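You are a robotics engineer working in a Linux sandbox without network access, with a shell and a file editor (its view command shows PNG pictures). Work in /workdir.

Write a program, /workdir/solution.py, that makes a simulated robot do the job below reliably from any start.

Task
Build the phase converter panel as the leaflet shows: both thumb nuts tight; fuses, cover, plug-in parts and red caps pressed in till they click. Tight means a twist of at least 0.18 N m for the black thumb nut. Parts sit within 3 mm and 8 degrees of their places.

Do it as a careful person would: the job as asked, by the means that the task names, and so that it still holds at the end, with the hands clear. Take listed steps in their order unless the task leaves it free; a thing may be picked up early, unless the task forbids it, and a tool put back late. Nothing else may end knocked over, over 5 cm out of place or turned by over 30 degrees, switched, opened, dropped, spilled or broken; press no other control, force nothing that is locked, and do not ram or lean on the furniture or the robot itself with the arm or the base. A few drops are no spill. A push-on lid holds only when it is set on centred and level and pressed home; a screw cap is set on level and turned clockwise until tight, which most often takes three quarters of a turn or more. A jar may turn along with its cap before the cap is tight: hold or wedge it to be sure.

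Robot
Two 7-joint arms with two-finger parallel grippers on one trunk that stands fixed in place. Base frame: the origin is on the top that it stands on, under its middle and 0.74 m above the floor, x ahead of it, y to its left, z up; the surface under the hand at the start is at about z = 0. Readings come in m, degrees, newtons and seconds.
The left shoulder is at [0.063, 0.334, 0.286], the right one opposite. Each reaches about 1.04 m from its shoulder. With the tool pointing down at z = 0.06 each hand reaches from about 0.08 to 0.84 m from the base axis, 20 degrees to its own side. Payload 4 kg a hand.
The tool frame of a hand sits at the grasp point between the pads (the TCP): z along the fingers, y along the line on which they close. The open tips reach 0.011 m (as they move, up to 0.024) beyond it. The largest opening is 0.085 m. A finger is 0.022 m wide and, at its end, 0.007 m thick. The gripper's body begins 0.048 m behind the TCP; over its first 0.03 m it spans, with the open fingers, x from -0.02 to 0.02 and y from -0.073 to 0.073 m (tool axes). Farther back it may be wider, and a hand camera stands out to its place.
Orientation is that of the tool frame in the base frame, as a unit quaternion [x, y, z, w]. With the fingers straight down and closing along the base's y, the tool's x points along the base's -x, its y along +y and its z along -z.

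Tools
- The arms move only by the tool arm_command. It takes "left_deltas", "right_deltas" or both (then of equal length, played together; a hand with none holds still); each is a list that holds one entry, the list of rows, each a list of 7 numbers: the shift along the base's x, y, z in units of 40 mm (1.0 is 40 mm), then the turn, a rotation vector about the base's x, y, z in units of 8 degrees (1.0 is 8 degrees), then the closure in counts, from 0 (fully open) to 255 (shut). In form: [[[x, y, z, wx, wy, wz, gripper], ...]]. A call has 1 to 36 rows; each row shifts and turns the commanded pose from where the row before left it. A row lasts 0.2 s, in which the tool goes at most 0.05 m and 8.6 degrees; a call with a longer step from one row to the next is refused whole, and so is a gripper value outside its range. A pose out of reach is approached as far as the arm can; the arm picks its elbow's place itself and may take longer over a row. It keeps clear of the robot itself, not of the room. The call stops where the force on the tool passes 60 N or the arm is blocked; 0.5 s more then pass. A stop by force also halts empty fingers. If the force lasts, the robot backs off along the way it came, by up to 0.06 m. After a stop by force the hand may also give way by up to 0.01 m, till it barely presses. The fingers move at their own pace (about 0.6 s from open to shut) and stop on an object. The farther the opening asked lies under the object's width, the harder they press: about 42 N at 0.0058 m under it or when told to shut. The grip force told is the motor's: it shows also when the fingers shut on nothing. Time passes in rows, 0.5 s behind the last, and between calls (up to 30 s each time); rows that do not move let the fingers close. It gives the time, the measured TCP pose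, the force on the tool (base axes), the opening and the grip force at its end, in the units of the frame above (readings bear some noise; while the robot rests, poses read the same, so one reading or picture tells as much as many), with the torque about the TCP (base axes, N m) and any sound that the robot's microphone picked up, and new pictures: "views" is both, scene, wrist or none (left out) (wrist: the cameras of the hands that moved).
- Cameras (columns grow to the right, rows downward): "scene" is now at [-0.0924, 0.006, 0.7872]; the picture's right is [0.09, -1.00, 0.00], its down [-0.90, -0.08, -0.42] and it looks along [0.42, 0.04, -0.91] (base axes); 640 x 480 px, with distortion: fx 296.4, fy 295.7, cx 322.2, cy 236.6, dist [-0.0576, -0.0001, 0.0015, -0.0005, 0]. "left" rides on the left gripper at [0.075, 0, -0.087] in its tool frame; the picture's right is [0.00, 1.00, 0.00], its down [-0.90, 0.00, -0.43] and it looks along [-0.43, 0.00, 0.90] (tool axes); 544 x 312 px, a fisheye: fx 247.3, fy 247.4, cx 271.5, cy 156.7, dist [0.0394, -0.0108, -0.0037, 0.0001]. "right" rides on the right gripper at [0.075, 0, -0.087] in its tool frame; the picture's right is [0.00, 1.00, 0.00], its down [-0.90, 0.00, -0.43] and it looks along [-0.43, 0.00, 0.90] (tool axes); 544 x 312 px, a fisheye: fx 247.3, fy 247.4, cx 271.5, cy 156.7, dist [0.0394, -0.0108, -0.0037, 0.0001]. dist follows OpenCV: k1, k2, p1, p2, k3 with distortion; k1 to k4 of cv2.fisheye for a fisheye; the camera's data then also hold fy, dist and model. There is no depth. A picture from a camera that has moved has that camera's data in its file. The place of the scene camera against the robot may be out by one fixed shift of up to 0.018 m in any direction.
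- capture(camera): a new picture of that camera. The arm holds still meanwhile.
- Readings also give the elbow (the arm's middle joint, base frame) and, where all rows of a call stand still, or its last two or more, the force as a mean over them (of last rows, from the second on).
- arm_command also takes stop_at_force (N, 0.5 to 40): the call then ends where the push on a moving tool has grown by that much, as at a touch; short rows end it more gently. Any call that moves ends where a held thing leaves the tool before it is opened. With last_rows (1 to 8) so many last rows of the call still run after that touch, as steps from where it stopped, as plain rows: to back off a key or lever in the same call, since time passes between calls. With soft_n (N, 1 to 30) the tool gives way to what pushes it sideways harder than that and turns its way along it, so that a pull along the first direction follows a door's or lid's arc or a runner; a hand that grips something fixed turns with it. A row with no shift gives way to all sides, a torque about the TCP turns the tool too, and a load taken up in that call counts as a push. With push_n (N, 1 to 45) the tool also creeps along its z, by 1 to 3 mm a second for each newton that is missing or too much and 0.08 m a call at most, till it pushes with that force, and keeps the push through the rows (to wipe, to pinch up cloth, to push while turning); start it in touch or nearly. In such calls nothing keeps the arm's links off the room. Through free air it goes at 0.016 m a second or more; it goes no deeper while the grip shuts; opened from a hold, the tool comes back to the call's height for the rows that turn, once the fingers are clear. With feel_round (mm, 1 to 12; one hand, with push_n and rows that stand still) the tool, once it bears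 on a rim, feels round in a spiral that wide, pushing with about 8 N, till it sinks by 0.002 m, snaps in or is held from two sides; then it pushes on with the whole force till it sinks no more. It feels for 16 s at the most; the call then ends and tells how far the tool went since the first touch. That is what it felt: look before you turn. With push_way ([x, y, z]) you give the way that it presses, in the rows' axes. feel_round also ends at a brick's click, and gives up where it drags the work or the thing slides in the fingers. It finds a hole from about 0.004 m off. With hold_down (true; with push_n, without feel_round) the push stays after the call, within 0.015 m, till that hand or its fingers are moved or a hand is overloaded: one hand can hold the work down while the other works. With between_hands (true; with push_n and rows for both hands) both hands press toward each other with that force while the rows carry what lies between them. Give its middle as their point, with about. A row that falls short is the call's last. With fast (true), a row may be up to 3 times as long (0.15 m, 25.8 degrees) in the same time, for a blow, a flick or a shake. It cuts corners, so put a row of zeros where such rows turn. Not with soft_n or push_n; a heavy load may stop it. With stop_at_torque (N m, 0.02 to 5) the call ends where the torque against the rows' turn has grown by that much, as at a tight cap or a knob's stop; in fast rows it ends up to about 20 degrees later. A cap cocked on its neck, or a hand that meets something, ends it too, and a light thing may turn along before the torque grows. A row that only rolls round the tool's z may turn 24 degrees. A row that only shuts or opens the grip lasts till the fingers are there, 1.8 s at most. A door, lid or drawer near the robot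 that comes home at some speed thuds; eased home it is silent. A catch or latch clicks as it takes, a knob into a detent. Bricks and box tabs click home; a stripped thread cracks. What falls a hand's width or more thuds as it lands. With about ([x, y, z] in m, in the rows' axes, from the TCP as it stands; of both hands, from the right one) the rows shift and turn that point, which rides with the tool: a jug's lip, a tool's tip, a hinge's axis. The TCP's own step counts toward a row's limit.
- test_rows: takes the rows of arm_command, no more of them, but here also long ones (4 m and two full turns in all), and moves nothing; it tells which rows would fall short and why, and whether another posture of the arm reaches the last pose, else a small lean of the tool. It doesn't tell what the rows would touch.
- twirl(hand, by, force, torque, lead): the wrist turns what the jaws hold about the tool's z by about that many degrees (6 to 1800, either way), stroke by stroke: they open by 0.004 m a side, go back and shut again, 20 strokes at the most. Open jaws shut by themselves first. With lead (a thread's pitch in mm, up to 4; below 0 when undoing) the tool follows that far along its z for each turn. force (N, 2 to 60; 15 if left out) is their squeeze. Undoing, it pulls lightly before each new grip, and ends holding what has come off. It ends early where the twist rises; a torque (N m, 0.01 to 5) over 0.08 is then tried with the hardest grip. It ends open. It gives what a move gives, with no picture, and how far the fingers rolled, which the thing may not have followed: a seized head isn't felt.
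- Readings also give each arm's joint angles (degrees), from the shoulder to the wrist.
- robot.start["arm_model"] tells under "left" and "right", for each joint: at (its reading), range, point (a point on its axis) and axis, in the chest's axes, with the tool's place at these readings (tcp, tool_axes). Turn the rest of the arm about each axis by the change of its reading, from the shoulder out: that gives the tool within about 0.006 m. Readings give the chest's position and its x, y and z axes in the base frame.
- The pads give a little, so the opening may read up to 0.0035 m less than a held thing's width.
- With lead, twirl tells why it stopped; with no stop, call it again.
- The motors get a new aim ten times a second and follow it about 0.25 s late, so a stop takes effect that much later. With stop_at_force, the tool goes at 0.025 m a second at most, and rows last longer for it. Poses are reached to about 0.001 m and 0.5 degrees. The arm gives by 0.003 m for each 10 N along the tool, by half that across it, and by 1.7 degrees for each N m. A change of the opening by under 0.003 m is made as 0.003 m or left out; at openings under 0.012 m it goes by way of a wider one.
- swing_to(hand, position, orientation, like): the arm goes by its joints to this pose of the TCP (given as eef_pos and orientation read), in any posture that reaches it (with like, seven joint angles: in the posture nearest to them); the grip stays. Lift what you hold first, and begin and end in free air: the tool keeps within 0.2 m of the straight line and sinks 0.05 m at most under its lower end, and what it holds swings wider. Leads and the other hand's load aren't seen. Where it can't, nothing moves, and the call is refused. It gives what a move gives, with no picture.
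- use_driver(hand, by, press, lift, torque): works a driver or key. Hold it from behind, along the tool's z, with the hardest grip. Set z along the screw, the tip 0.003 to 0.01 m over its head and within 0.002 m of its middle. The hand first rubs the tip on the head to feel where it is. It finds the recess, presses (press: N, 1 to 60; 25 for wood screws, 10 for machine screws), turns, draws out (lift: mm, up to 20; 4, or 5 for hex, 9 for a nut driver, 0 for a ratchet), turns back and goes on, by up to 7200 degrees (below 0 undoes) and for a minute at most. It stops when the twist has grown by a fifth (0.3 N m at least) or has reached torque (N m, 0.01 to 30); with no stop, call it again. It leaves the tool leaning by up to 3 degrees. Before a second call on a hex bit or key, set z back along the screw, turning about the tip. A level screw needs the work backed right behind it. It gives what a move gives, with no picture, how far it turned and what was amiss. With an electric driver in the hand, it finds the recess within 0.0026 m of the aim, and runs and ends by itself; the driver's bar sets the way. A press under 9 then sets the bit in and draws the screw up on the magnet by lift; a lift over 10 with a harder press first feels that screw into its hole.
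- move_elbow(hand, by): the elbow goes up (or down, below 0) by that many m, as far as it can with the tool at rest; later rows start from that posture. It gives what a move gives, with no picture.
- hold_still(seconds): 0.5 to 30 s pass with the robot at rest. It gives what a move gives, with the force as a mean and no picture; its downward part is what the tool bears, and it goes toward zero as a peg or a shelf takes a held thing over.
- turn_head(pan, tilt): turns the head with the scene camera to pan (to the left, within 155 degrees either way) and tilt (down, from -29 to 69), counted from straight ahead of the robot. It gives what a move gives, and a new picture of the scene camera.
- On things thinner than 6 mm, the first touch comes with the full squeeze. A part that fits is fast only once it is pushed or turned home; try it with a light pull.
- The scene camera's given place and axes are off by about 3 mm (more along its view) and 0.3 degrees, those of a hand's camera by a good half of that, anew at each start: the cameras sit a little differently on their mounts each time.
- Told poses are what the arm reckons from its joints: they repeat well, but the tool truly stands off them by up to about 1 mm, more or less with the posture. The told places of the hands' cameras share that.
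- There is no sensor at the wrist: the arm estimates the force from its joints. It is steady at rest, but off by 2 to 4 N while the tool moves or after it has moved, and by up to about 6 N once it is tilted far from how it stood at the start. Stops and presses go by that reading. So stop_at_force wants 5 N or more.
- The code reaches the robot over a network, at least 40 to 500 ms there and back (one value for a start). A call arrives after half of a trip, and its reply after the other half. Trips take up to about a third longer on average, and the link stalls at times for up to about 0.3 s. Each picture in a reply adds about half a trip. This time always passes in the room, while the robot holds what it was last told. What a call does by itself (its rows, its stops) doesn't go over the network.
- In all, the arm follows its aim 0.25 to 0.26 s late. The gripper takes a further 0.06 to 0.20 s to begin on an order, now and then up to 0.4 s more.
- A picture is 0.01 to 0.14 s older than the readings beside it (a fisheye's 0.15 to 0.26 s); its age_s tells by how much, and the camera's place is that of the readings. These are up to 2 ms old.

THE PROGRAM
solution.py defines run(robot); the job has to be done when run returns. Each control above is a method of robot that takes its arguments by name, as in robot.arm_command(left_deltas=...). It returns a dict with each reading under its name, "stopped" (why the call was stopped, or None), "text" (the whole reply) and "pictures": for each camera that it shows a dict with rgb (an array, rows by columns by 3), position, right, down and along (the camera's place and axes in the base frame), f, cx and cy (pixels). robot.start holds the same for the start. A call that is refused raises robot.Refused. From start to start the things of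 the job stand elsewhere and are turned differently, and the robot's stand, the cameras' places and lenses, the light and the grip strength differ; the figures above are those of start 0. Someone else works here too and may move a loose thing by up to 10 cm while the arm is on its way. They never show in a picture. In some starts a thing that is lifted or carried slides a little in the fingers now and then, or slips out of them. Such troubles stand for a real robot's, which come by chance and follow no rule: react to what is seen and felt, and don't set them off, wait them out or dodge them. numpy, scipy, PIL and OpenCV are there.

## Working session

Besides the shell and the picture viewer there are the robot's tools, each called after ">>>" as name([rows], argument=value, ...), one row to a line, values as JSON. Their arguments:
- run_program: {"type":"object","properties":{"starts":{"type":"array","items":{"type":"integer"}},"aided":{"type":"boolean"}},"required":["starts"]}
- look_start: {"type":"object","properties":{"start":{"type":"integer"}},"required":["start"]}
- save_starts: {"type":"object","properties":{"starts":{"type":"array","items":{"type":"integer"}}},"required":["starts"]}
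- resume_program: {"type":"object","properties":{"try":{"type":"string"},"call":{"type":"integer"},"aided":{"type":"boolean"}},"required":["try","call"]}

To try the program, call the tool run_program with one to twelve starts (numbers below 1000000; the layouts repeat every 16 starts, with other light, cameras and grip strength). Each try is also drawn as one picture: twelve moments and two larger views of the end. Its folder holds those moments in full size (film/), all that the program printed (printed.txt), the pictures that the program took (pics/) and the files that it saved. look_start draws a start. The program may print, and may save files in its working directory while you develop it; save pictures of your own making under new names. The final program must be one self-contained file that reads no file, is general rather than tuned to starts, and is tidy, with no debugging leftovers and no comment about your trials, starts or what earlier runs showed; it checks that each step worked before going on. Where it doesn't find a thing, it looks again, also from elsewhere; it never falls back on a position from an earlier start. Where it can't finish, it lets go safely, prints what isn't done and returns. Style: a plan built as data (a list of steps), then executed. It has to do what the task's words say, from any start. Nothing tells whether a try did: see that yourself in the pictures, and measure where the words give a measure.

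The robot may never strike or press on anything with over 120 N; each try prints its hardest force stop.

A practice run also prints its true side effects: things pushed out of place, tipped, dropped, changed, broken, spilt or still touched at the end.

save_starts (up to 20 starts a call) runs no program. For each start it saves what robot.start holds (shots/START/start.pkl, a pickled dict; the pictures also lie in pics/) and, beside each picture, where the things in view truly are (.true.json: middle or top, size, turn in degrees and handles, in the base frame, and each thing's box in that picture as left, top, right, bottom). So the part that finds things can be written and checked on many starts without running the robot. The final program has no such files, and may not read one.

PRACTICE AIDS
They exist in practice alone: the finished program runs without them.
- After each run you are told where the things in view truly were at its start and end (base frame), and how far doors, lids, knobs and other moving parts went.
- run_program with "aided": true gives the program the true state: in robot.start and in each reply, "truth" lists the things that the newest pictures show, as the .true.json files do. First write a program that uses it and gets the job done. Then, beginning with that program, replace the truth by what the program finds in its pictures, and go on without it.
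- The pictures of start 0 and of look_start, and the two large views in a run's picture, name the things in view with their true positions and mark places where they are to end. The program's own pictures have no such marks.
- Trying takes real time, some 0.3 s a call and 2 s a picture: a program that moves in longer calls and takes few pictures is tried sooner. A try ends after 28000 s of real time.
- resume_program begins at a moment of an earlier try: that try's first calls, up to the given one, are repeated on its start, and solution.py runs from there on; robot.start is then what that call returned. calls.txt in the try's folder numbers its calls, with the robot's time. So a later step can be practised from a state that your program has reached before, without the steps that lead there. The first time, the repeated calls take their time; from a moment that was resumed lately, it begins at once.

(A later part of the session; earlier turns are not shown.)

```bash
cd /workdir; cat src/m_builder.py
```

```text
# ---------------------------------------------------------------------------------------------
# Taking the parts and setting them in
# ---------------------------------------------------------------------------------------------

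MOST_ROUNDS, MOST_SETBACKS = 70, 12
MOST_PUSH = 46  # newtons
TIGHT = 0.3  # newton metres


@dataclass
class Step:
    words: str
    kind: Kind
    seat: np.ndarray  # the part's pose on the chassis
    mouth: float  # a part that comes to rest higher than this over its seat has missed the opening
    fasten: callable


class Builder(Scout):
    def __init__(self, robot, parts):
        super().__init__(robot, parts)
        self.visited = []  # (side, tool) at which a hand has looked at a part in order to take it
        self.slips = []  # those that have not been looked into yet

    def carry_out(self, step):
        setbacks, self.blocked, self.visited = 0, [], []
        for _ in range(MOST_ROUNDS):
            try:
                self.recover()
                if self.advance(step):
                    return
            except Setback as setback:
                print(f"Trying again: {setback}.")
                if isinstance(setback, Slip):
                    self.world.lose(setback.thing, setback.place)
                    self.slips.append(setback)
                setbacks += 1
                if setbacks == MOST_SETBACKS:
                    raise Unfinished(str(setback)) from setback
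        raise Unfinished(f"no way was found with the {step.kind.name}")

    def recover(self):
        """Gets the hands up and empty, and looks where something fell."""
        for hand in self.hands.values():
            hand.rise()
            if hand.load:
                self.put_down(hand)
        while self.slips:
            slip = self.slips.pop()
            with suppress(Setback):
                self.look_around(slip.place)
            if self.world.is_missing(slip.thing.kind):
                self.search_closely(slip.thing.kind, slip.place)

    def advance(self, step):
        """Makes the next look or move that a step needs; tells whether the step is done."""
        things = self.find(step.kind)
        for thing in things:
            if thing.needs_look():
                self.inspect(thing)
                return False
            move = self.next_move(thing, self.world.chassis @ step.seat)
            if move:
                break
            if not thing.pictures:
                self.inspect(thing)
                return False
        else:
            thing, move = self.clearing_move(things[0])
        hand = self.hands[move.take.side]
        if not self.is_poised(thing, move.take):
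            self.note_visit(move.take)
            self.go_to(move.take)
            hand.open_to(FULL_OPENING)
            self.examine(hand, thing)
            return False
        self.take(hand, thing, move)
        if move.seats:
            self.install(hand, step, inverse(self.world.chassis) @ move.place)
        else:
            self.put_down(hand, move.place)
        return move.seats

    def note_visit(self, stance):
        """A stance that is come to time and again without taking the part is given up."""
        visit = stance.side, stance.way[-1]
        if sum(side == visit[0] and close_to(tool, visit[1], 0.015, 12) for side, tool in self.visited) >= 3:
            self.blocked.append(visit)
        self.visited.append(visit)

    def is_near(self, stance):
        hand = self.hands[stance.side]
        return close_to(hand.pose, stance.way[0], 0.04, 20) and np.abs(hand.posture - stance.posture).max() < 40

    def is_poised(self, thing, stance):
        return self.poised == (stance.side, thing) and self.is_near(stance)

    def next_move(self, thing, seat):
        """The first move that brings a part to its seat or, with no seat, out of the way."""
        def surcharge(side, tool, at_hand):
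            if not at_hand:
                return np.inf if self.is_blocked(side, tool) else 0
            turning = length(turn_between(self.hands[side].pose, tool))
            return self.is_parked(side) + (3 * (turning > 12) if self.poised == (side, thing) else 3) + turning / 400

        staging = staging_places(self.world, thing, thing.kind.ups)
        for lowest_clutter in (0.0, 0.03):
            spaces = {side: self.space(side, thing, lowest_clutter) for side in SIDES}
            move = Router(spaces, thing, staging, seat, surcharge).first_move()
            if move:
                return move
        return coaxing_move(spaces, thing, surcharge) if thing.pictures else None

    def clearing_move(self, thing):
        """A neighbour that may be in the way of a part, and the move that takes it away."""
        near = cKDTree(carry(thing.pose, thing.kind.points))
        gaps = {other: near.query(carry(other.pose, other.kind.points))[0].min()
                for other in self.world.loose if other is not thing}
        for other in sorted(gaps, key=gaps.get):
            move = gaps[other] < 0.06 and self.next_move(other, None)
            if move:
                return other, move
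        self.blocked.clear()
        thing.pictures.clear()
        raise Setback(f"no hand can get at the {thing.kind.name}")

    def go_down(self, hand, way, force):
        """Follows a way down till something is touched; tells whether that happened."""
        if not hand.reaches(way):
            self.blocked.append((hand.side, way[-1]))
            raise Setback(f"the {hand.side} arm cannot follow the way down")
        hand.move(way[0])
        hand.gate, self.poised = way[0], None
        return bool(hand.move(*way[1:], stop_at_force=force))

    def take(self, hand, thing, move):
        width, tool = move.hold.width, move.take.way[-1]
        hand.open_to(move.opening)
        if self.go_down(hand, move.take.way, 10) and length(spot(hand.pose) - spot(tool)) > 2.5 * MM:
            self.blocked.append((hand.side, tool))
            thing.blur = 0.01
            raise Setback(f"the fingers met something on their way to the {thing.kind.name}")
        held = shift(z=spot(inverse(hand.pose) @ tool)[2]) @ move.held
        hand.open_to(0)
        if abs(hand.width - width + MM) > 3.5 * MM:
            hand.open_to(move.opening)
            thing.misses, thing.blur = thing.misses + 1, 0.01
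            raise Setback(f"the fingers did not close on the {thing.kind.name} as they should")
        self.world.loose.remove(thing)
        hand.load = Load(thing, width, held)
        if thing.kind.foot_at(thing.pose) > 0.02 and hand.move(shift(z=0.015) @ hand.aim, stop_at_force=9):
            self.world.loose.append(hand.let_go().thing)
            raise Setback(f"the {thing.kind.name} is caught on the chassis")
        hand.rise()

    def look_past_load(self, hand):
        """Sees how the load sits in the fingers; gives the picture with the load marked as in the way."""
        picture, load = hand.look(), hand.load
        load.held = self.world.in_hand(load.thing.kind, load.held, picture)
        picture.hands.append((load.thing.kind.body, picture.tool @ load.held))
        return picture

    def put_down(self, hand, place=None):
        """Sets the load down on the bare bench: in the given pose if that can be done."""
        load, looked = hand.load, False
        for _ in range(6):
            place, stance = self.place_for(hand, place)
            if looked and self.is_near(stance):
                break
            self.go_to(stance)
            self.world.see(self.look_past_load(hand))
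            looked = True
        else:
            raise Setback(f"there is no place for the {load.thing.kind.name}")
        self.go_down(hand, [*stance.way[:-1], shift(z=-4 * MM) @ stance.way[-1]], 7)
        thing = hand.let_go().thing
        thing.pose, thing.blur, thing.pictures = place, 4 * MM, []
        if thing.doubts:
            thing.forget_looks()
        self.world.loose.append(thing)
        hand.rise()

    def place_for(self, hand, wish):
        """A pose in which a hand can leave its load, and the stance for that."""
        load, kind = hand.load, hand.load.thing.kind
        places, costs = staging_places(self.world, load.thing, kind.ups)
        choices = [(cost, place @ spin) for place, cost in zip(places, costs) for spin in kind.turns]
        choices = [(cost + lean_of(place @ inverse(load.held)) / 25, place) for cost, place in choices]
        choices = sorted(choices + [(-1, wish)] * (wish is not None), key=lambda choice: choice[0])
        fingers = box_corners(hand_boxes(load.width, load.width + SPARE))
        block = box_around(kind.points) + [[2 * MM], [-2 * MM]]
        for lowest_clutter, most_cost, most_drop in (0.0, 3, 4 * MM), (0.03, np.inf, 15 * MM):
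            space = self.space(hand.side, None, lowest_clutter)
            for _, place in choices:
                tool = place @ inverse(load.held)
                drop = max(0, 0.5 * MM - carry(tool, fingers)[:, 2].min())
                tool = shift(z=drop) @ tool
                if drop > most_drop or lean_of(tool) > MOST_LEAN + 8 or abs(tool[2, 1]) > 0.2:
                    continue
                stance = stance_at(space, kind, tool @ load.held, tool, load.width, False)
                if (stance and (stance.cost < most_cost or place is wish) and not self.is_blocked(hand.side, tool)
                        and space.hand_gap(place, block) > 6 * MM):
                    return place, stance
        self.blocked.clear()
        raise Setback(f"there is no place for the {kind.name}")

    def line_up(self, hand, seat):
        """Brings the load over its seat and takes aim by a look from there; gives the way down."""
        load, looked = hand.load, False
        for _ in range(5):
            place = self.world.chassis @ seat
            tool = place @ inverse(load.held)
            stance = stance_at(self.space(hand.side), load.thing.kind, place, tool, load.width, True)
            if lean_of(tool) > 10 or stance is None:
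                raise Setback(f"the {load.thing.kind.name} cannot be set in as it is held")
            if looked and close_to(hand.pose, stance.way[0], 0.015, 12):
                return stance.way
            self.go_to(stance)
            picture = self.look_past_load(hand)
            fit = self.world.fit_chassis(picture, (2, 2, 0, 0, 0, 0.7))
            looked = fit is not None
            if looked:
                self.world.chassis = fit.pose
                self.world.see(picture)
            else:
                self.overlook()
        raise Setback("the chassis does not show where it should be")

    def enter(self, hand, step, seat):
        """Lowers the load into the mouth of its seat; gives the tool's pose once it is home."""
        way = self.line_up(hand, seat)
        hand.note_rest()
        tool = way[-1]
        self.go_down(hand, [way[0], shift(z=0.03) @ tool, shift(z=-4 * MM) @ tool], 8)
        if hand.height_over(tool) > step.mouth and not hand.clicked:
            hand.feel_in(12)
        return tool

    def install(self, hand, step, seat):
        """Sets the load in and makes it fast; it is let go only once it is in its seat."""
        thing, fast = hand.load.thing, False
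        for _ in range(3):
            tool = self.enter(hand, step, seat)
            thing.pose, thing.blur, thing.pictures = self.world.chassis @ seat, 5 * MM, []
            if hand.height_over(tool) < step.mouth + 4 * MM:
                fast = step.fasten(hand, tool, thing)
            hand.rise()
            if not hand.load:
                break
        else:
            thing.forget_looks()
            raise Setback(f"the {step.kind.name} does not go into its place")
        if not (fast and self.sees_seated(hand, step.kind, seat)):
            self.world.loose.append(thing)
            raise Setback(f"the {step.kind.name} is not fast in its place")

    def sees_seated(self, hand, kind, seat):
        """Looks whether a part is in its seat, if need be from a second place, and notes that."""
        for again in (False, True):
            if again:
                hand = self.view(carry(self.world.chassis @ seat, kind.middle), margin=kind.radius + 0.02)
            picture = hand.look()
            if self.world.shows_seated(kind, seat, picture):
                self.world.seated.append((kind, seat))
                self.world.see(picture)
                return True
        return False

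    def withdraw(self):
        """Leaves nothing in the hands, and takes them clear of the work."""
        for attempt in range(4):
            with suppress(Setback):
                for hand in self.hands.values():
                    if hand.load and attempt > 1:
                        self.go_down(hand, [hand.aim, shift(z=-hand.aim[2, 3]) @ hand.aim], 7)
                        hand.let_go()
                self.slips.clear()
                self.recover()
                for side in self.parks:
                    self.park(side)
                return


def push(hand, lowest):
    """Pushes down in short steps till a click is heard, but no lower than some height."""
    while not hand.clicked and hand.push < MOST_PUSH and hand.pose[2, 3] > lowest:
        if hand.move(shift(z=-2.5 * MM) @ hand.aim) or hand.aim[2, 3] < lowest - 0.03:
            break


def press_till_click(hand, tool, thing):
    """Presses the load home; should it slide in the fingers, their tips press on its top."""
    push(hand, tool[2, 3] - 2.5 * MM)
    if not hand.clicked and hand.height_over(tool) > 2 * MM:
        hand.feel_in(MOST_PUSH - 6)
    if not hand.clicked and hand.height_over(tool) > 3 * MM:
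        return False
    hand.let_go()
    if not hand.clicked:
        top = carry(thing.pose, thing.kind.points)[:, 2].max() + tip_reach(0)
        tool = shift(*thing.middle[:2], top) @ hand_down(bearing(-tool[:3, 0]))
        hand.move(shift(z=0.03) @ hand.aim, shift(z=0.022) @ tool)
        hand.open_to(0)
        hand.move(shift(z=-3 * MM) @ tool, stop_at_force=8)
        push(hand, top - 3 * MM)
    return hand.clicked or hand.push > MOST_PUSH and hand.height_over(tool) < 1.5 * MM


def leave_standing(hand, tool, _thing):
    if hand.height_over(tool) > 7 * MM:
        return False
    hand.let_go()
    return True


def screw_tight(hand, tool, _thing):
    """Runs the nut down its stud till it has twice stood the full twist.

    After each few turns the open hand goes back to the stud's axis.
    """
    hand.move(shift(z=-1.5 * MM) @ hand.aim)
    stops = 0
    for _ in range(8):
        stops = stops + 1 if hand.twirl(720, TIGHT) else 0
        if stops == 2 or hand.width < 0.02:
            break
        hand.move(shift(*spot(tool) + 1.5 * MM * Z) @ hand_down(bearing(-hand.pose[:3, 0])))
    hand.gate = shift(z=0.045) @ hand.aim
    return stops == 2
```

```bash
cd /workdir; cat src/k_rig.py src/n_plan.py; cat dev/dbg.py; cat dev/res.py
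```

```text
# ---------------------------------------------------------------------------------------------
# The robot
# ---------------------------------------------------------------------------------------------

ROW_SHIFT, ROW_TURN, MOST_ROWS = 0.04, 8.0, 36
SHUT = 255.0


@dataclass
class Load:
    thing: Thing
    width: float
    held: np.ndarray  # the part's pose in the tool's frame


class Refusal(Setback):
    """The robot did not take a call."""


class Slip(Setback):
    """A part has left the fingers."""

    def __init__(self, thing, place):
        super().__init__(f"the {thing.kind.name} slipped out of the fingers")
        self.thing, self.place = thing, place


class Rig:
    """The robot's calls, its latest readings and its hands."""

    def __init__(self, robot):
        self.robot, self.readings = robot, dict(robot.start)
        self.hands = {side: Hand(self, side) for side in SIDES}

    def call(self, name, **arguments):
        try:
            reply = getattr(self.robot, name)(**arguments)
        except self.robot.Refused as refusal:
            raise Refusal(f"the robot refused a call: {refusal}") from refusal
        self.readings.update(reply)
        return reply

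    def balls(self):
        """Balls that take in the robot as it stands."""
        arms = np.concatenate([whole_arm(hand.side, hand.posture) for hand in self.hands.values()])
        return np.concatenate([TRUNK_BALLS, arms + [0, 0, 0, 0.012]])

    def look_from_head(self, pan, tilt):
        reply = self.call("turn_head", pan=pan, tilt=tilt)
        return Picture(reply["pictures"]["scene"], balls=self.balls())


class Hand:
    def __init__(self, rig, side):
        self.rig, self.side = rig, side
        self.aim, self.closure = self.pose, 0.0  # what it was last told
        self.mount = np.eye(4)  # where its camera truly is, from where it is said to be
        self.load = None
        self.gate = None  # while it is down among the things: the pose from which it went down
        self.note_rest()

    def note_rest(self):
        """From now on the push is counted from the present force, and a click is listened for."""
        self.resting_force, self.clicked = self._reading("wrist_force"), False

    def _reading(self, name):
        return np.array(self.rig.readings[f"{self.side}_{name}"], float)

    @property
    def pose(self):
        pose = shift(*self._reading("eef_pos"))
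        pose[:3, :3] = Rotation.from_quat(self._reading("orientation")).as_matrix()
        return pose

    @property
    def posture(self):
        return self._reading("joint angles") * JOINT_SIGNS[self.side]

    @property
    def width(self):
        return float(self._reading("width"))

    @property
    def push(self):
        return (self._reading("wrist_force") - self.resting_force)[2]

    def height_over(self, tool):
        return self.pose[2, 3] - tool[2, 3]

    def boxes(self):
        """The room that the hand takes with what it holds."""
        boxes = hand_boxes(self.width, self.width)
        if self.load:
            boxes = np.concatenate([boxes, box_around(carry(self.load.held, self.load.thing.kind.points))])
        return boxes

    def _call(self, name, **arguments):
        reply = self.rig.call(name, **arguments)
        self.clicked |= any(sound in str(reply.get("heard")) for sound in ("snap", "click"))
        if reply["stopped"]:
            self.aim = self.pose
        if self.load and ("left the tool" in str(reply["stopped"]) or self.width < self.load.width - 7 * MM):
            load, self.load = self.load, None
            raise Slip(load.thing, spot(self.pose))
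        return reply

    def _rows(self, poses, step=ROW_SHIFT):
        rows = []
        for start, end in zip([self.aim, *poses], poses):
            offset, spin = spot(end) - spot(start), turn_between(start, end)
            count = int(max(length(offset) / step, length(spin) / ROW_TURN)) + 1
            rows += [[*(offset / count / ROW_SHIFT).tolist(), *(spin / count / ROW_TURN).tolist(), self.closure]] * count
        return rows

    def _play(self, rows, name="arm_command", **options):
        return self._call(name, **{f"{self.side}_deltas": [rows]}, **options)

    def _still(self, count=1):
        return [[0.0] * 6 + [self.closure]] * count

    def reaches(self, poses):
        """Whether the arm can follow some poses from where it is."""
        return "fall short" not in self._play(self._rows(poses), "test_rows")["text"]

    def move(self, *poses, **options):
        """Goes through some poses in straight lines; gives why it stopped on the way, or None."""
        rows = self._rows(poses) + self._still()
        self.aim = poses[-1]
        for first in range(0, len(rows), MOST_ROWS):
            stopped = self._play(rows[first:first + MOST_ROWS], **options)["stopped"]
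            if stopped:
                return stopped
        return None

    def check_arrival(self, pose):
        if length(spot(self.pose) - spot(pose)) > 3 * MM or length(turn_between(self.pose, pose)) > 2:
            self.aim = self.pose
            raise Setback(f"the {self.side} hand did not get where it was sent")

    def swing(self, tool, posture):
        """Goes to a pose by the joints; if the robot will not, the tool is led along the same way."""
        like = (posture * JOINT_SIGNS[self.side]).tolist()
        quaternion = Rotation.from_matrix(tool[:3, :3]).as_quat().tolist()
        try:
            if not self._call("swing_to", hand=self.side, position=spot(tool).tolist(), orientation=quaternion,
                              like=like)["stopped"]:
                self.aim = tool
        except Refusal:
            self.move(*(arm_at(self.side, between)[0] for between in np.linspace(self.posture, posture, 7)[1:-1]), tool)

    def rise(self):
        """Goes back up the way that it came down."""
        if self.gate is not None:
            lift = np.clip(self.gate[2, 3] - self.aim[2, 3], 0, 0.025)
            self.move(shift(z=lift) @ self.aim, self.gate)
            self.gate = None

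    def open_to(self, width):
        closure = float(np.clip(SHUT * (1 - width / FULL_OPENING), 0, SHUT))
        if closure != self.closure:
            self.closure = closure
            self._play(self._still())

    def let_go(self):
        """Opens the fingers a little around the load, and gives the load."""
        load, self.load = self.load, None
        self.move(self.pose)
        self.open_to(load.width + SPARE)
        return load

    def feel_in(self, force):
        """Feels round for the opening under the load, and pushes it in."""
        self.move(self.pose)
        self._play(self._still(2), push_n=force, feel_round=4)
        self.aim = self.pose

    def twirl(self, by, torque):
        """Turns a nut, and ends open; tells whether it has come tight."""
        self.load = None
        reply = self._call("twirl", hand=self.side, by=by, force=25, torque=torque, lead=float(np.sign(by)))
        self.aim, self.closure = self.pose, SHUT * (1 - self.width / FULL_OPENING)
        return "torque asked" in str(reply["stopped"])

    def look(self):
        """A picture from the hand's camera, taken at rest."""
        picture = Picture(self._play(self._still(), views="wrist")["pictures"][self.side], balls=self.rig.balls())
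        tool = picture.told @ inverse(CAMERA_MOUNT)
        tool[:3, 3] = spot(self.pose)
        picture.tool, picture.told = tool, tool @ CAMERA_MOUNT
        picture.pose, picture.hands = picture.told @ self.mount, [(hand_shadow(self.width), tool)]
        return picture


# ---------------------------------------------------------------------------------------------
# The job, in the leaflet's order.  Seats are given in mm on the chassis.
# ---------------------------------------------------------------------------------------------

def seat_at(x, y, z):
    return shift(x * MM, y * MM, z * MM)


LYING = turn(z=90) @ turn(y=-90)

PLAN = [
    Step("press in the first fuse", FUSE, seat_at(12, -40, 50) @ LYING, 9 * MM, press_till_click),
    Step("press in the second fuse", FUSE, seat_at(44, -40, 50) @ LYING, 9 * MM, press_till_click),
    Step("press in the third fuse", FUSE, seat_at(76, -40, 50) @ LYING, 9 * MM, press_till_click),
    Step("press on the fuse cover", COVER, seat_at(44, -40, 30), 5 * MM, press_till_click),
    Step("plug in the terminal block", BLOCK, seat_at(125, -40, 33), 7 * MM, press_till_click),
    Step("plug in the relay", RELAY, seat_at(-48, -40, 33), 7 * MM, press_till_click),
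    Step("plug in the contactor", CONTACTOR, seat_at(-112, -40, 33), 7 * MM, press_till_click),
    Step("stand the first run capacitor in its ring", RUN_CAPACITOR, seat_at(-52, 46, 30), 7 * MM, leave_standing),
    Step("stand the start capacitor in its ring", START_CAPACITOR, seat_at(0, 46, 30), 7 * MM, leave_standing),
    Step("stand the second run capacitor in its ring", RUN_CAPACITOR, seat_at(52, 46, 30), 7 * MM, leave_standing),
    Step("lay the strap over the capacitors", STRAP, seat_at(0, 46, 96), 7 * MM, leave_standing),
    Step("screw the first thumb nut tight", NUT, seat_at(-104, 46, 104), 9 * MM, screw_tight),
    Step("screw the second thumb nut tight", NUT, seat_at(104, 46, 104), 9 * MM, screw_tight),
    Step("press on the first red cap", CAP, seat_at(-52, 46, 105.5), 7 * MM, press_till_click),
    Step("press on the second red cap", CAP, seat_at(0, 46, 105.5), 7 * MM, press_till_click),
    Step("press on the third red cap", CAP, seat_at(52, 46, 105.5), 7 * MM, press_till_click),
]


def run(robot):
    builder, left = Builder(robot, [step.kind for step in PLAN]), list(PLAN)
    try:
        builder.start()
        while left:
            builder.carry_out(left[0])
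            print(f"Done: {left.pop(0).words}.")
    except Unfinished as reason:
        print(f"Stopped, because {reason}. Not done: {'; '.join(step.words for step in left)}.")
    builder.withdraw()


# ---- development wrapper ----
import pickle, time as _time, traceback, builtins
_KN={k.name:k for k in (FUSE,COVER,BLOCK,RELAY,CONTACTOR,RUN_CAPACITOR,START_CAPACITOR,STRAP,NUT,CAP)}
_B=[None]; _snaps=[]; _log=open('log.txt','w'); _n=[0]; _fits=[]; _t0=_time.time()
def _r(v,k=1): return str(np.round(v,k).tolist()).replace('.0,',',').replace('.0]',']').replace(' ','')
def _say(*a):
    print(f'[{_n[0]}|{_B[0].rig.readings["time"]:.0f}]' if _B[0] else '',*a,file=_log,flush=True)
def _wrap(owner,name,after=None,before=None):
    f=owner[name] if isinstance(owner,dict) else getattr(owner,name)
    def g(*a,**k):
        m=before(*a,**k) if before else None
        r=f(*a,**k)
        if after: after(r,m,*a,**k)
        return r
    if isinstance(owner,dict): owner[name]=g
    else: setattr(owner,name,g)
def _pd(a,b): return f'd{_r((spot(b)-spot(a))/MM)} r{_r(turn_between(a,b))}'
def _ps(k,P): return f'{k.name[:9]} {_r(carry(P,k.middle)/MM,0)} up{k.up_at(P).astype(int).tolist()} z{bearing(P[:3,2]):.0f}'
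def _called(r,m,s,name,**k):
    _n[0]+=1
    if r.get('stopped') or r.get('heard') or 'fall short' in r['text']: _say('   !',name,str(r.get('stopped'))[:110].replace('the force on the tool changed by as much as was asked; the commanded pose now l','TOUCH'),r.get('heard'),r['text'][r['text'].find('would fall short'):][:200] if 'would fall short' in r['text'] else '')
_wrap(Rig,'call',_called)
_call0=Rig.call
def _call1(s,name,**k):
    try: return _call0(s,name,**k)
    except Refusal as e: _say('   REFUSED',name,e,_r(k.get('like',[]),0),_r(k.get('position',[]),3)); raise
Rig.call=_call1
_wrap(Space,'path',lambda r,m,*a:(r is None or len(r)>1) and _say('   path',r and [_r(q,0) for q in r],'%.1fs'%(_time.time()-m)),lambda *a:_time.time())
def _snap(p,m,h,*a):
    w=_B[0].world; ld=getattr(h,'load',None)
    _snaps.append(dict(n=_n[0],side=getattr(h,'side','scene'),pose=p.pose,told=p.told,tool=getattr(p,'tool',None),width=getattr(h,'width',None),balls=p.balls,load=ld and (ld.thing.kind.name,ld.held),wall=w.wall,leaflet=w.leaflet,chassis=w.chassis,seated=[(k.name,s) for k,s in w.seated],loose=[(t.kind.name,t.pose,t.blur,t.sure) for t in w.loose],ground=cv2.imencode('.png',w.ground.astype(np.uint8))[1],truth=_B[0].rig.readings.get('truth'),postures={s:x.posture for s,x in _B[0].hands.items()}))
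_wrap(Hand,'look',_snap); _wrap(Scout,'look_from_head',_snap)
_wrap(globals(),'fit_pose',lambda r,m,*a,**k:_fits.append(r))
_wrap(globals(),'fit_mounts',lambda r,m,S,P:_say('mounts',len(S),[(_r(spot(M)/MM),_r(turn_between(np.eye(4),M),2)) for M in r[0].values()],_r(spot(r[1])/MM),round(bearing(r[1][:3,0]),2),round(r[2],2)))
_wrap(World,'fit_chassis',lambda r,m,w,p,play:_say('  chassis',f'{r.score:.2f}/{r.weight:.0f}' if r else [round(f.score,2) for f in _fits[-5:]],_pd(w.chassis,r.pose) if r and w.chassis is not None else ''))
def _seen(r,m,w,p):
    ch=['-'+_ps(t.kind,t.pose) for t in m if t not in w.loose]+[('+' if t.sure else '?')+_ps(t.kind,t.pose) for t in w.loose if t not in m]+['~'+_ps(t.kind,t.pose) for t in w.loose if t in m and length(t.middle-m[t])>.008]
    if ch: _say('  see',' | '.join(ch))
_wrap(World,'see',_seen,lambda w,p:{t:t.middle for t in w.loose})
def _near(k,x):
    T=[t for t in _B[0].rig.readings.get('truth') or [] if length(np.array(t['centre'])-x)<.04]
    return [(t['name'][:12],_r((np.array(t['centre'])-x)/MM,0),t['tilt']) for t in T]
_wrap(World,'measure',lambda r,m,w,t,p,*a:_say('  measure',r,_ps(t.kind,t.pose),'moved',_r((t.middle-m[0])/MM),'best %.2f/%.0f of %d'%(*max(((f.score,f.weight) for f in _fits[m[1]:]),key=lambda s:s[1]*(s[0]-.4),default=(0,0)),len(_fits)-m[1]),'doubts',len(t.doubts),_near(t.kind,t.middle)),lambda w,t,p,*a:(t.middle,len(_fits)))
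_wrap(World,'in_hand',lambda r,m,w,k,held,p:_say('  in hand %.2f %.2f/%.0f'%(_fits[-2].score,_fits[-1].score,_fits[-1].weight),_pd(held@shift(*k.middle),r@shift(*k.middle))))
_wrap(World,'shows_seated',lambda r,m,w,k,seat,p:_say('  seated',r,'%.2f/%.0f'%(_fits[-1].score,_fits[-1].weight),_pd(w.chassis@seat,_fits[-1].pose),'chassis %.2f/%.0f'%(_fits[-2].score,_fits[-2].weight),_pd(m,w.chassis)),lambda w,*a:w.chassis)
_wrap(Scout,'travel',None,lambda s,st:_say(' travel',st.side,_r(spot(st.way[0])/MM,0),'lean',round(lean_of(st.way[0])),'q',_r(st.posture,0),'cost',round(st.cost,1)))
_wrap(Builder,'next_move',lambda r,m,s,t,seat:_say(' plan',t.kind.name[:9],r and (r.take.side,round(lean_of(r.take.way[-1])),_r(r.take.cost),'seat' if r.seats else 'any' if r.place is None else _ps(t.kind,r.place)),'%.1fs'%(_time.time()-m)),lambda *a:_time.time())
_wrap(Builder,'go_down',lambda r,m,s,h,way,f:_say('  down',r,_pd(way[-1],h.pose),'F',_r(h.push)))
_wrap(Builder,'take',lambda r,m,s,h,t,mv:_say('  took',round(h.width/MM,1),round(mv.hold.width/MM,1)))
_wrap(Hand,'feel_in',lambda r,m,h,f:_say('  FEEL',_pd(m,h.pose),h.push),lambda h,f:h.pose)
_wrap(Hand,'twirl',lambda r,m,h,*a:_say('  twirl',r,_pd(m,h.pose),h.rig.readings.get('fingers rolled'),_r(h.posture,0),'z %.1f w %.1f'%(h.pose[2,3]/MM,h.width/MM)),lambda h,*a:h.pose)
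_tr=[]
_wrap(Hand,'move',lambda r,m,h,*a,**k:_tr.append((h.pose[2,3],h.push)))
_wrap(globals(),'push',lambda r,m,h,lowest:_say('  push',h.clicked,' '.join('%.1f:%.0f'%((z-lowest)/MM-2.5,f) for z,f in _tr[m-1:])),lambda *a:len(_tr))
_wrap(Scout,'look_around',None,lambda s,p:_say(' search',_r(p/MM,0)))
_wrap(Builder,'carry_out',None,lambda s,st:_say('==',st.words,'%.0fs'%(_time.time()-_t0)))
_init=Scout.__init__
def _i(s,*a): _init(s,*a); _B[0]=s
Scout.__init__=_i
_short=[]
def print(*a,**k):
    if 'file' in k: return builtins.print(*a,**k)
    _say('##',*a)
    if not a[0].startswith('Done'): _short.append(f'[{_n[0]}] '+a[0][:110])
_run=run
def run(robot):
    try: _run(robot)
    except Exception: _say(traceback.format_exc()); _short.append(traceback.format_exc()[-600:])
    pickle.dump(_snaps,open('snaps.pkl','wb'))
    builtins.print(f'seated {len(_B[0].world.seated)}, {len(_snaps)} pictures, {_time.time()-_t0:.0f}s real, cpu {_time.process_time():.0f}s',*_short,sep='\n')
def _soc(r,m,w,k,place,P):
    b=max(_fits[m:],key=lambda f:f.evidence); x=carry(b.pose,k.middle)
    _say('## ASKEW',k.name,'%.2f/%.0f'%(b.score,b.weight),_r(x/MM,0),'tilt %.0f'%angle_between(b.pose[:3,:3]@k.up_at(b.pose),UP),_near(k,x))
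_wrap(World,'see_askew',_soc,lambda *a:len(_fits))
_wrap(globals(),'coaxing_move',lambda r,m,sp,t,su:_say('## COAX',t.kind.name,r and (r.take.side,round(r.opening,3),_pd(r.take.way[-1]@r.held,t.pose))))


# ---- resume harness ----
def _restore(s):
    snaps=pickle.load(open(f'/workdir/runs/{_FROM}/snaps.pkl','rb')); past=[d for d in snaps if d['n']<=_CALL]; d=past[-1]; w=s.world
    _n[0]=_CALL; w.wall,w.leaflet,w.chassis=d['wall'],d['leaflet'],d['chassis']
    later=[e for e in snaps if e['n']>_CALL]; e=later[0] if later else d
    w.seated=[(_KN[k],P) for k,P in e['seated']]; w.loose=[Thing(_KN[l[0]],l[1],l[2],() if l[3] else [l[1]]) for l in e['loose']]
    w.ground=cv2.imdecode(e['ground'],0).astype(int); s.choose_parks()
    for d in past:
        if d['side']=='scene': s.head_error=d['pose']@inverse(d['told'])
        else: s.hands[d['side']].mount=inverse(d['told'])@d['pose']
    for h in s.hands.values(): h.closure=SHUT*(1-h.width/FULL_OPENING)
Scout.start=_restore
_parts=[s.kind for s in PLAN]; _winit=World.__init__
World.__init__=lambda s,parts:_winit(s,_parts)
del PLAN[:_DONE]
```

```bash
cd /workdir; cat src/l_scout.py; cat src/a_base.py
```

```text
# ---------------------------------------------------------------------------------------------
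# Getting about and finding the parts.  One arm works at a time; the other waits out to its side.
# ---------------------------------------------------------------------------------------------

HEAD_VIEWS = (0, 62), (35, 55), (-35, 55)  # pan and tilt
PARKS = (80, 0.32), (60, 0.32), (40, 0.32), (20, 0.26), (0, 0.2), (-20, 0.2), (-40, 0.2)  # from the shoulder


def close_to(first, second, distance, angle):
    return length(spot(first) - spot(second)) < distance and length(turn_between(first, second)) < angle


class Scout:
    def __init__(self, robot, parts):
        self.rig, self.world = Rig(robot), World(parts)
        self.hands = self.rig.hands
        self.parks = {}
        self.head_error = np.eye(4)
        self.blocked = []  # (side, tool) that turned out not to work
        self.poised = None  # (side, thing) while a hand is where it has just measured a thing

    def space(self, side, without=None, lowest_clutter=0.0):
        """What an arm has to keep clear of once the other is parked."""
        other = self.parks[OTHER[side]]
        return Space(self.world, side, whole_arm(other.side, other.posture), without, lowest_clutter)

    def is_parked(self, side):
        return close_to(self.hands[side].pose, self.parks[side].way[0], 0.02, 10)

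    def is_blocked(self, side, tool):
        return any(side == other and close_to(tool, pose, 0.015, 12) for other, pose in self.blocked)

    def travel(self, stance):
        """Swings an arm to the first pose of a stance."""
        hand, other = self.hands[stance.side], self.hands[OTHER[stance.side]]
        self.poised = None
        try:
            space = Space(self.world, hand.side, whole_arm(other.side, other.posture))
            path = space.path(hand.posture, stance.posture, hand.boxes())
            if path is None:
                raise Setback(f"the {hand.side} arm has no free way")
            stops = [stop for leg in zip([hand.posture, *path], path) for stop in hops(hand.side, *leg)]
            for stop in stops[:-1]:
                hand.swing(arm_at(hand.side, stop)[0], stop)
            hand.swing(stance.way[0], stance.posture)
            hand.check_arrival(stance.way[0])
        except Slip:
            raise
        except Setback:
            self.blocked.append((stance.side, stance.way[-1]))
            raise

    def park(self, side):
        if not self.is_parked(side):
            self.travel(self.parks[side])

    def go_to(self, stance):
        self.park(OTHER[stance.side])
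        self.travel(stance)

    def choose_parks(self):
        """Finds each arm a place out to its side, or as far that way as the wall allows."""
        for side, sign in SIDES.items():
            space = Space(self.world, side, column_balls(OTHER[side]))
            tools = [shift(*shoulder(side)[:2], 0.38) @ turn(z=sign * azimuth) @ shift(radius) @ hand_down(-90 * sign)
                     for azimuth, radius in PARKS]
            stances = [space.stance([tool], hand_boxes(0, FULL_OPENING), roomy=FAR_ENOUGH) for tool in tools]
            if not any(stances):
                raise Setback(f"there is no place for the {side} arm to wait")
            self.parks[side] = min(filter(None, stances), key=lambda stance: round(stance.cost))

    def best_view(self, point, facing=UP, sides=SIDES, distance=0.24, margin=0.06):
        """A stance from which a hand's camera sees a point, if possible from the way that it faces."""
        choices = []
        for tool in viewpoints(point, distance):
            toward = spot(tool @ CAMERA_MOUNT) - point
            cost = angle_between(toward, facing) / 12 + lean_of(tool) / 25 + 20 * length(toward)
            choices += [(cost + 2 * self.is_parked(side), side, tool) for side in sides]
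        spaces, best = {side: self.space(side) for side in sides}, None
        for cost, side, tool in sorted(choices, key=lambda choice: choice[0]):
            if best and cost >= best.cost:
                break
            if spaces[side].in_sight(spot(tool @ CAMERA_MOUNT), point, margin) and not self.is_blocked(side, tool):
                stance = spaces[side].stance([tool], hand_boxes(0, FULL_OPENING), roomy=0.03)
                if stance:
                    stance.cost += cost + np.abs(stance.posture - self.hands[side].posture).max() / 150
                    best = stance if not best or stance.cost < best.cost else best
        return best

    def view(self, point, *how, **more):
        """Sends an empty hand to look at a point, and gives that hand."""
        stance = self.best_view(point, *how, **more)
        if stance is None:
            raise Setback("no hand can get a view of the place")
        self.go_to(stance)
        self.hands[stance.side].open_to(FULL_OPENING)
        return self.hands[stance.side]

    def look_from_head(self, pan, tilt):
        picture = self.rig.look_from_head(pan, tilt)
        picture.pose = self.head_error @ picture.told
        return picture

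    def overlook(self):
        """Finds the chassis from the head; gives the picture and the pose as that shows it."""
        for pan, tilt in HEAD_VIEWS:
            picture = self.look_from_head(pan, tilt)
            fit = self.world.fit_chassis(picture, (8, 8, 10, 0, 0, 3))
            if fit:
                self.world.chassis = levelled(fit.pose)
                return picture, fit.pose
        raise Setback("the chassis is not to be seen")

    def start(self):
        for view in HEAD_VIEWS:
            try:
                return self.get_ready(view)
            except Setback as setback:
                print(f"Trying again: {setback}.")
        raise Unfinished("the chassis could not be measured")

    def get_ready(self, view):
        """Finds the bench's layout, and how the cameras truly sit."""
        self.world.see_room(self.look_from_head(*view))
        self.choose_parks()
        for side in sorted(SIDES, key=lambda side: -SIDES[side] * self.hands[side].pose[1, 3]):
            self.park(side)
        overview, seen = self.overlook()
        self.world.see_room(overview)
        pictures = self.calibrate()
        error = spot(self.world.chassis) - spot(seen)
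        if length(error) < 0.035:
            self.head_error = shift(*error) @ self.head_error
        overview = overview.from_place(self.head_error @ overview.told)
        self.world.see_room(overview)
        for picture in overview, *pictures:
            self.world.see(picture)

    def look_from_around(self, place, sides):
        """Has a place looked at from three sides; yields each hand and its picture."""
        for heading in (20, 140, 260):
            with suppress(Setback):
                facing = carry(turn(z=heading), [0.45, 0, 1])
                hand = self.view(place * [1, 1, 0] + 0.04 * Z, facing, sides, 0.28, 0.09)
                yield hand, hand.look()

    def calibrate(self):
        """Finds how each hand's camera sits from its pictures of the chassis, and gives these."""
        sightings, pictures = [], []
        for side in sorted(SIDES, key=lambda side: SIDES[side] * self.world.chassis[1, 3]):
            for hand, picture in self.look_from_around(spot(self.world.chassis), [side]):
                fit = self.world.fit_chassis(picture, (6, 6, 4, 1, 1, 2))
                pictures.append((hand, picture))
                if fit:
                    self.world.chassis = levelled(fit.pose)
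                    sightings.append((side, picture.told, inverse(picture.pose @ inverse(picture.told)) @ fit.pose))
        if len(sightings) < 2:
            raise Setback("the hands' cameras did not see the chassis")
        mounts, self.world.chassis, disagreement = fit_mounts(sightings, self.world.chassis)
        if disagreement > 2.5:
            raise Setback("the views of the chassis disagree")
        for side, mount in mounts.items():
            self.hands[side].mount = mount
        return [picture.from_place(picture.told @ hand.mount) for hand, picture in pictures]

    def look_around(self, place):
        self.world.searched |= length(CELLS[..., :2] - place[:2]) < 0.05
        self.world.see(self.view(place * [1, 1, 0], distance=0.3).look())

    def search_closely(self, kind, place):
        """Searches around a place for a part that may lean on something or lie on the chassis."""
        pictures = []
        for _, picture in self.look_from_around(place, SIDES):
            self.world.see(picture)
            pictures.append(picture)
            if not self.world.is_missing(kind):
                return
        if len(pictures) > 1:
            self.world.see_askew(kind, place, pictures)

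    def find(self, kind):
        """The parts of a kind that are known, the likeliest first; searches the bench if there is none."""
        world = self.world
        for sweep in range(3):
            while not world.all_of(kind) and (place := world.next_search()) is not None:
                with suppress(Setback):
                    self.look_around(place)
            for place in [*(place for other, place in world.mistakes if other is kind), spot(world.chassis)][-3:]:
                if not world.all_of(kind):
                    self.search_closely(kind, place)
            if not world.all_of(kind):
                for side in SIDES:
                    self.park(side)
                world.mistakes.clear()
                for thing in world.loose:
                    thing.blur = 0.02 if thing.kind.tint == kind.tint else thing.blur
                world.half_width = 0.62 + 0.05 * sweep
                world.see(self.look_from_head(*HEAD_VIEWS[sweep]))
                world.searched[:] = False
            if world.all_of(kind):
                return sorted(world.all_of(kind), key=lambda thing: (
                    not thing.sure, thing.misses, not thing.pictures, length(thing.middle - spot(world.chassis))))
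        raise Unfinished(f"the {kind.name} is not to be found")

    def examine(self, hand, thing):
        """Measures a part from where a hand is."""
        picture = hand.look()
        self.world.see(picture)
        if thing not in self.world.loose:
            return
        if self.world.measure(thing, picture):
            self.poised, thing.misses = (hand.side, thing), 0
            return
        thing.misses, thing.blur = thing.misses + 1, 0.01
        if thing.misses > 1 + thing.sure:
            self.world.mistakes.append((thing.kind, thing.middle))
            self.world.lose(thing, thing.middle)

    def inspect(self, thing):
        """Looks at a part from a new side: where its label may be, if it has one."""
        faces = thing.open_doubts()
        facing = faces[0] + 0.8 * Z if faces else carry(turn(z=130 * thing.misses), [0.4, 0, 1])
        self.examine(self.view(thing.middle, facing, margin=thing.kind.radius + 0.012), thing)
        thing.tried += faces[:1]


"""Builds the phase converter panel as its leaflet shows.

The parts are found by their colours and measured by fitting solid models to the edges in the
hand cameras' pictures.  The job is the list PLAN at the end of this file: each step takes one
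part, sets it in its place on the chassis, makes it fast and checks the result.

Lengths are in metres and angles in degrees.  A pose is a 4 x 4 matrix in the base frame.
"""

from contextlib import suppress
from copy import copy
from dataclasses import dataclass, replace
from functools import cached_property
from itertools import product

import cv2
import numpy as np
from scipy.ndimage import gaussian_filter
from scipy.optimize import least_squares
from scipy.spatial import cKDTree
from scipy.spatial.transform import Rotation

MM = 0.001
UP = np.array([0.0, 0.0, 1.0])


class Setback(Exception):
    """A step did not go as meant; it may be tried again after a new look."""


class Unfinished(Exception):
    """The job cannot be taken any further."""


# ---------------------------------------------------------------------------------------------
# Poses
# ---------------------------------------------------------------------------------------------

def shift(x=0.0, y=0.0, z=0.0):
    pose = np.eye(4)
    pose[:3, 3] = x, y, z
    return pose


def turn(x=0.0, y=0.0, z=0.0):
    """The turn by a rotation vector."""
    pose = np.eye(4)
    pose[:3, :3] = Rotation.from_rotvec([x, y, z], degrees=True).as_matrix()
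    return pose


def inverse(pose):
    back = np.eye(4)
    back[:3, :3] = pose[:3, :3].T
    back[:3, 3] = -pose[:3, :3].T @ pose[:3, 3]
    return back


def carry(pose, points):
    return np.asarray(points, float) @ pose[:3, :3].T + pose[:3, 3]


def spot(pose):
    return pose[:3, 3]


def turn_between(first, second):
    """The rotation vector, in base axes, that takes the first pose's axes to the second's."""
    return Rotation.from_matrix(second[:3, :3] @ first[:3, :3].T).as_rotvec(degrees=True)


def length(vectors):
    return np.linalg.norm(vectors, axis=-1)


def unit(vectors):
    return vectors / np.maximum(length(vectors), 1e-12)[..., None]


def angle_between(first, second):
    return np.degrees(np.arccos(np.clip(unit(first) @ unit(second), -1, 1)))


def bearing(vector):
    return np.degrees(np.arctan2(vector[1], vector[0]))


def wrapped(angle):
    return (angle + 180) % 360 - 180


def levelled(pose):
    """The pose of a thing that stands on the bench, without the errors in its height and tilt."""
    return shift(*spot(pose)[:2]) @ turn(z=bearing(pose[:3, 0]))


def hand_down(heading, lean=0.0):
    """A tool that points down and whose camera looks toward the heading; a lean tips it ahead."""
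    return turn(z=heading) @ turn(y=180 - lean)


def twisted(pose, twist, frame):
    """The pose moved by a small shift (m) and turn (radians), given in the axes of a frame."""
    step = shift(*twist[:3]) @ turn(*np.degrees(twist[3:]))
    return frame @ step @ inverse(frame) @ pose
```

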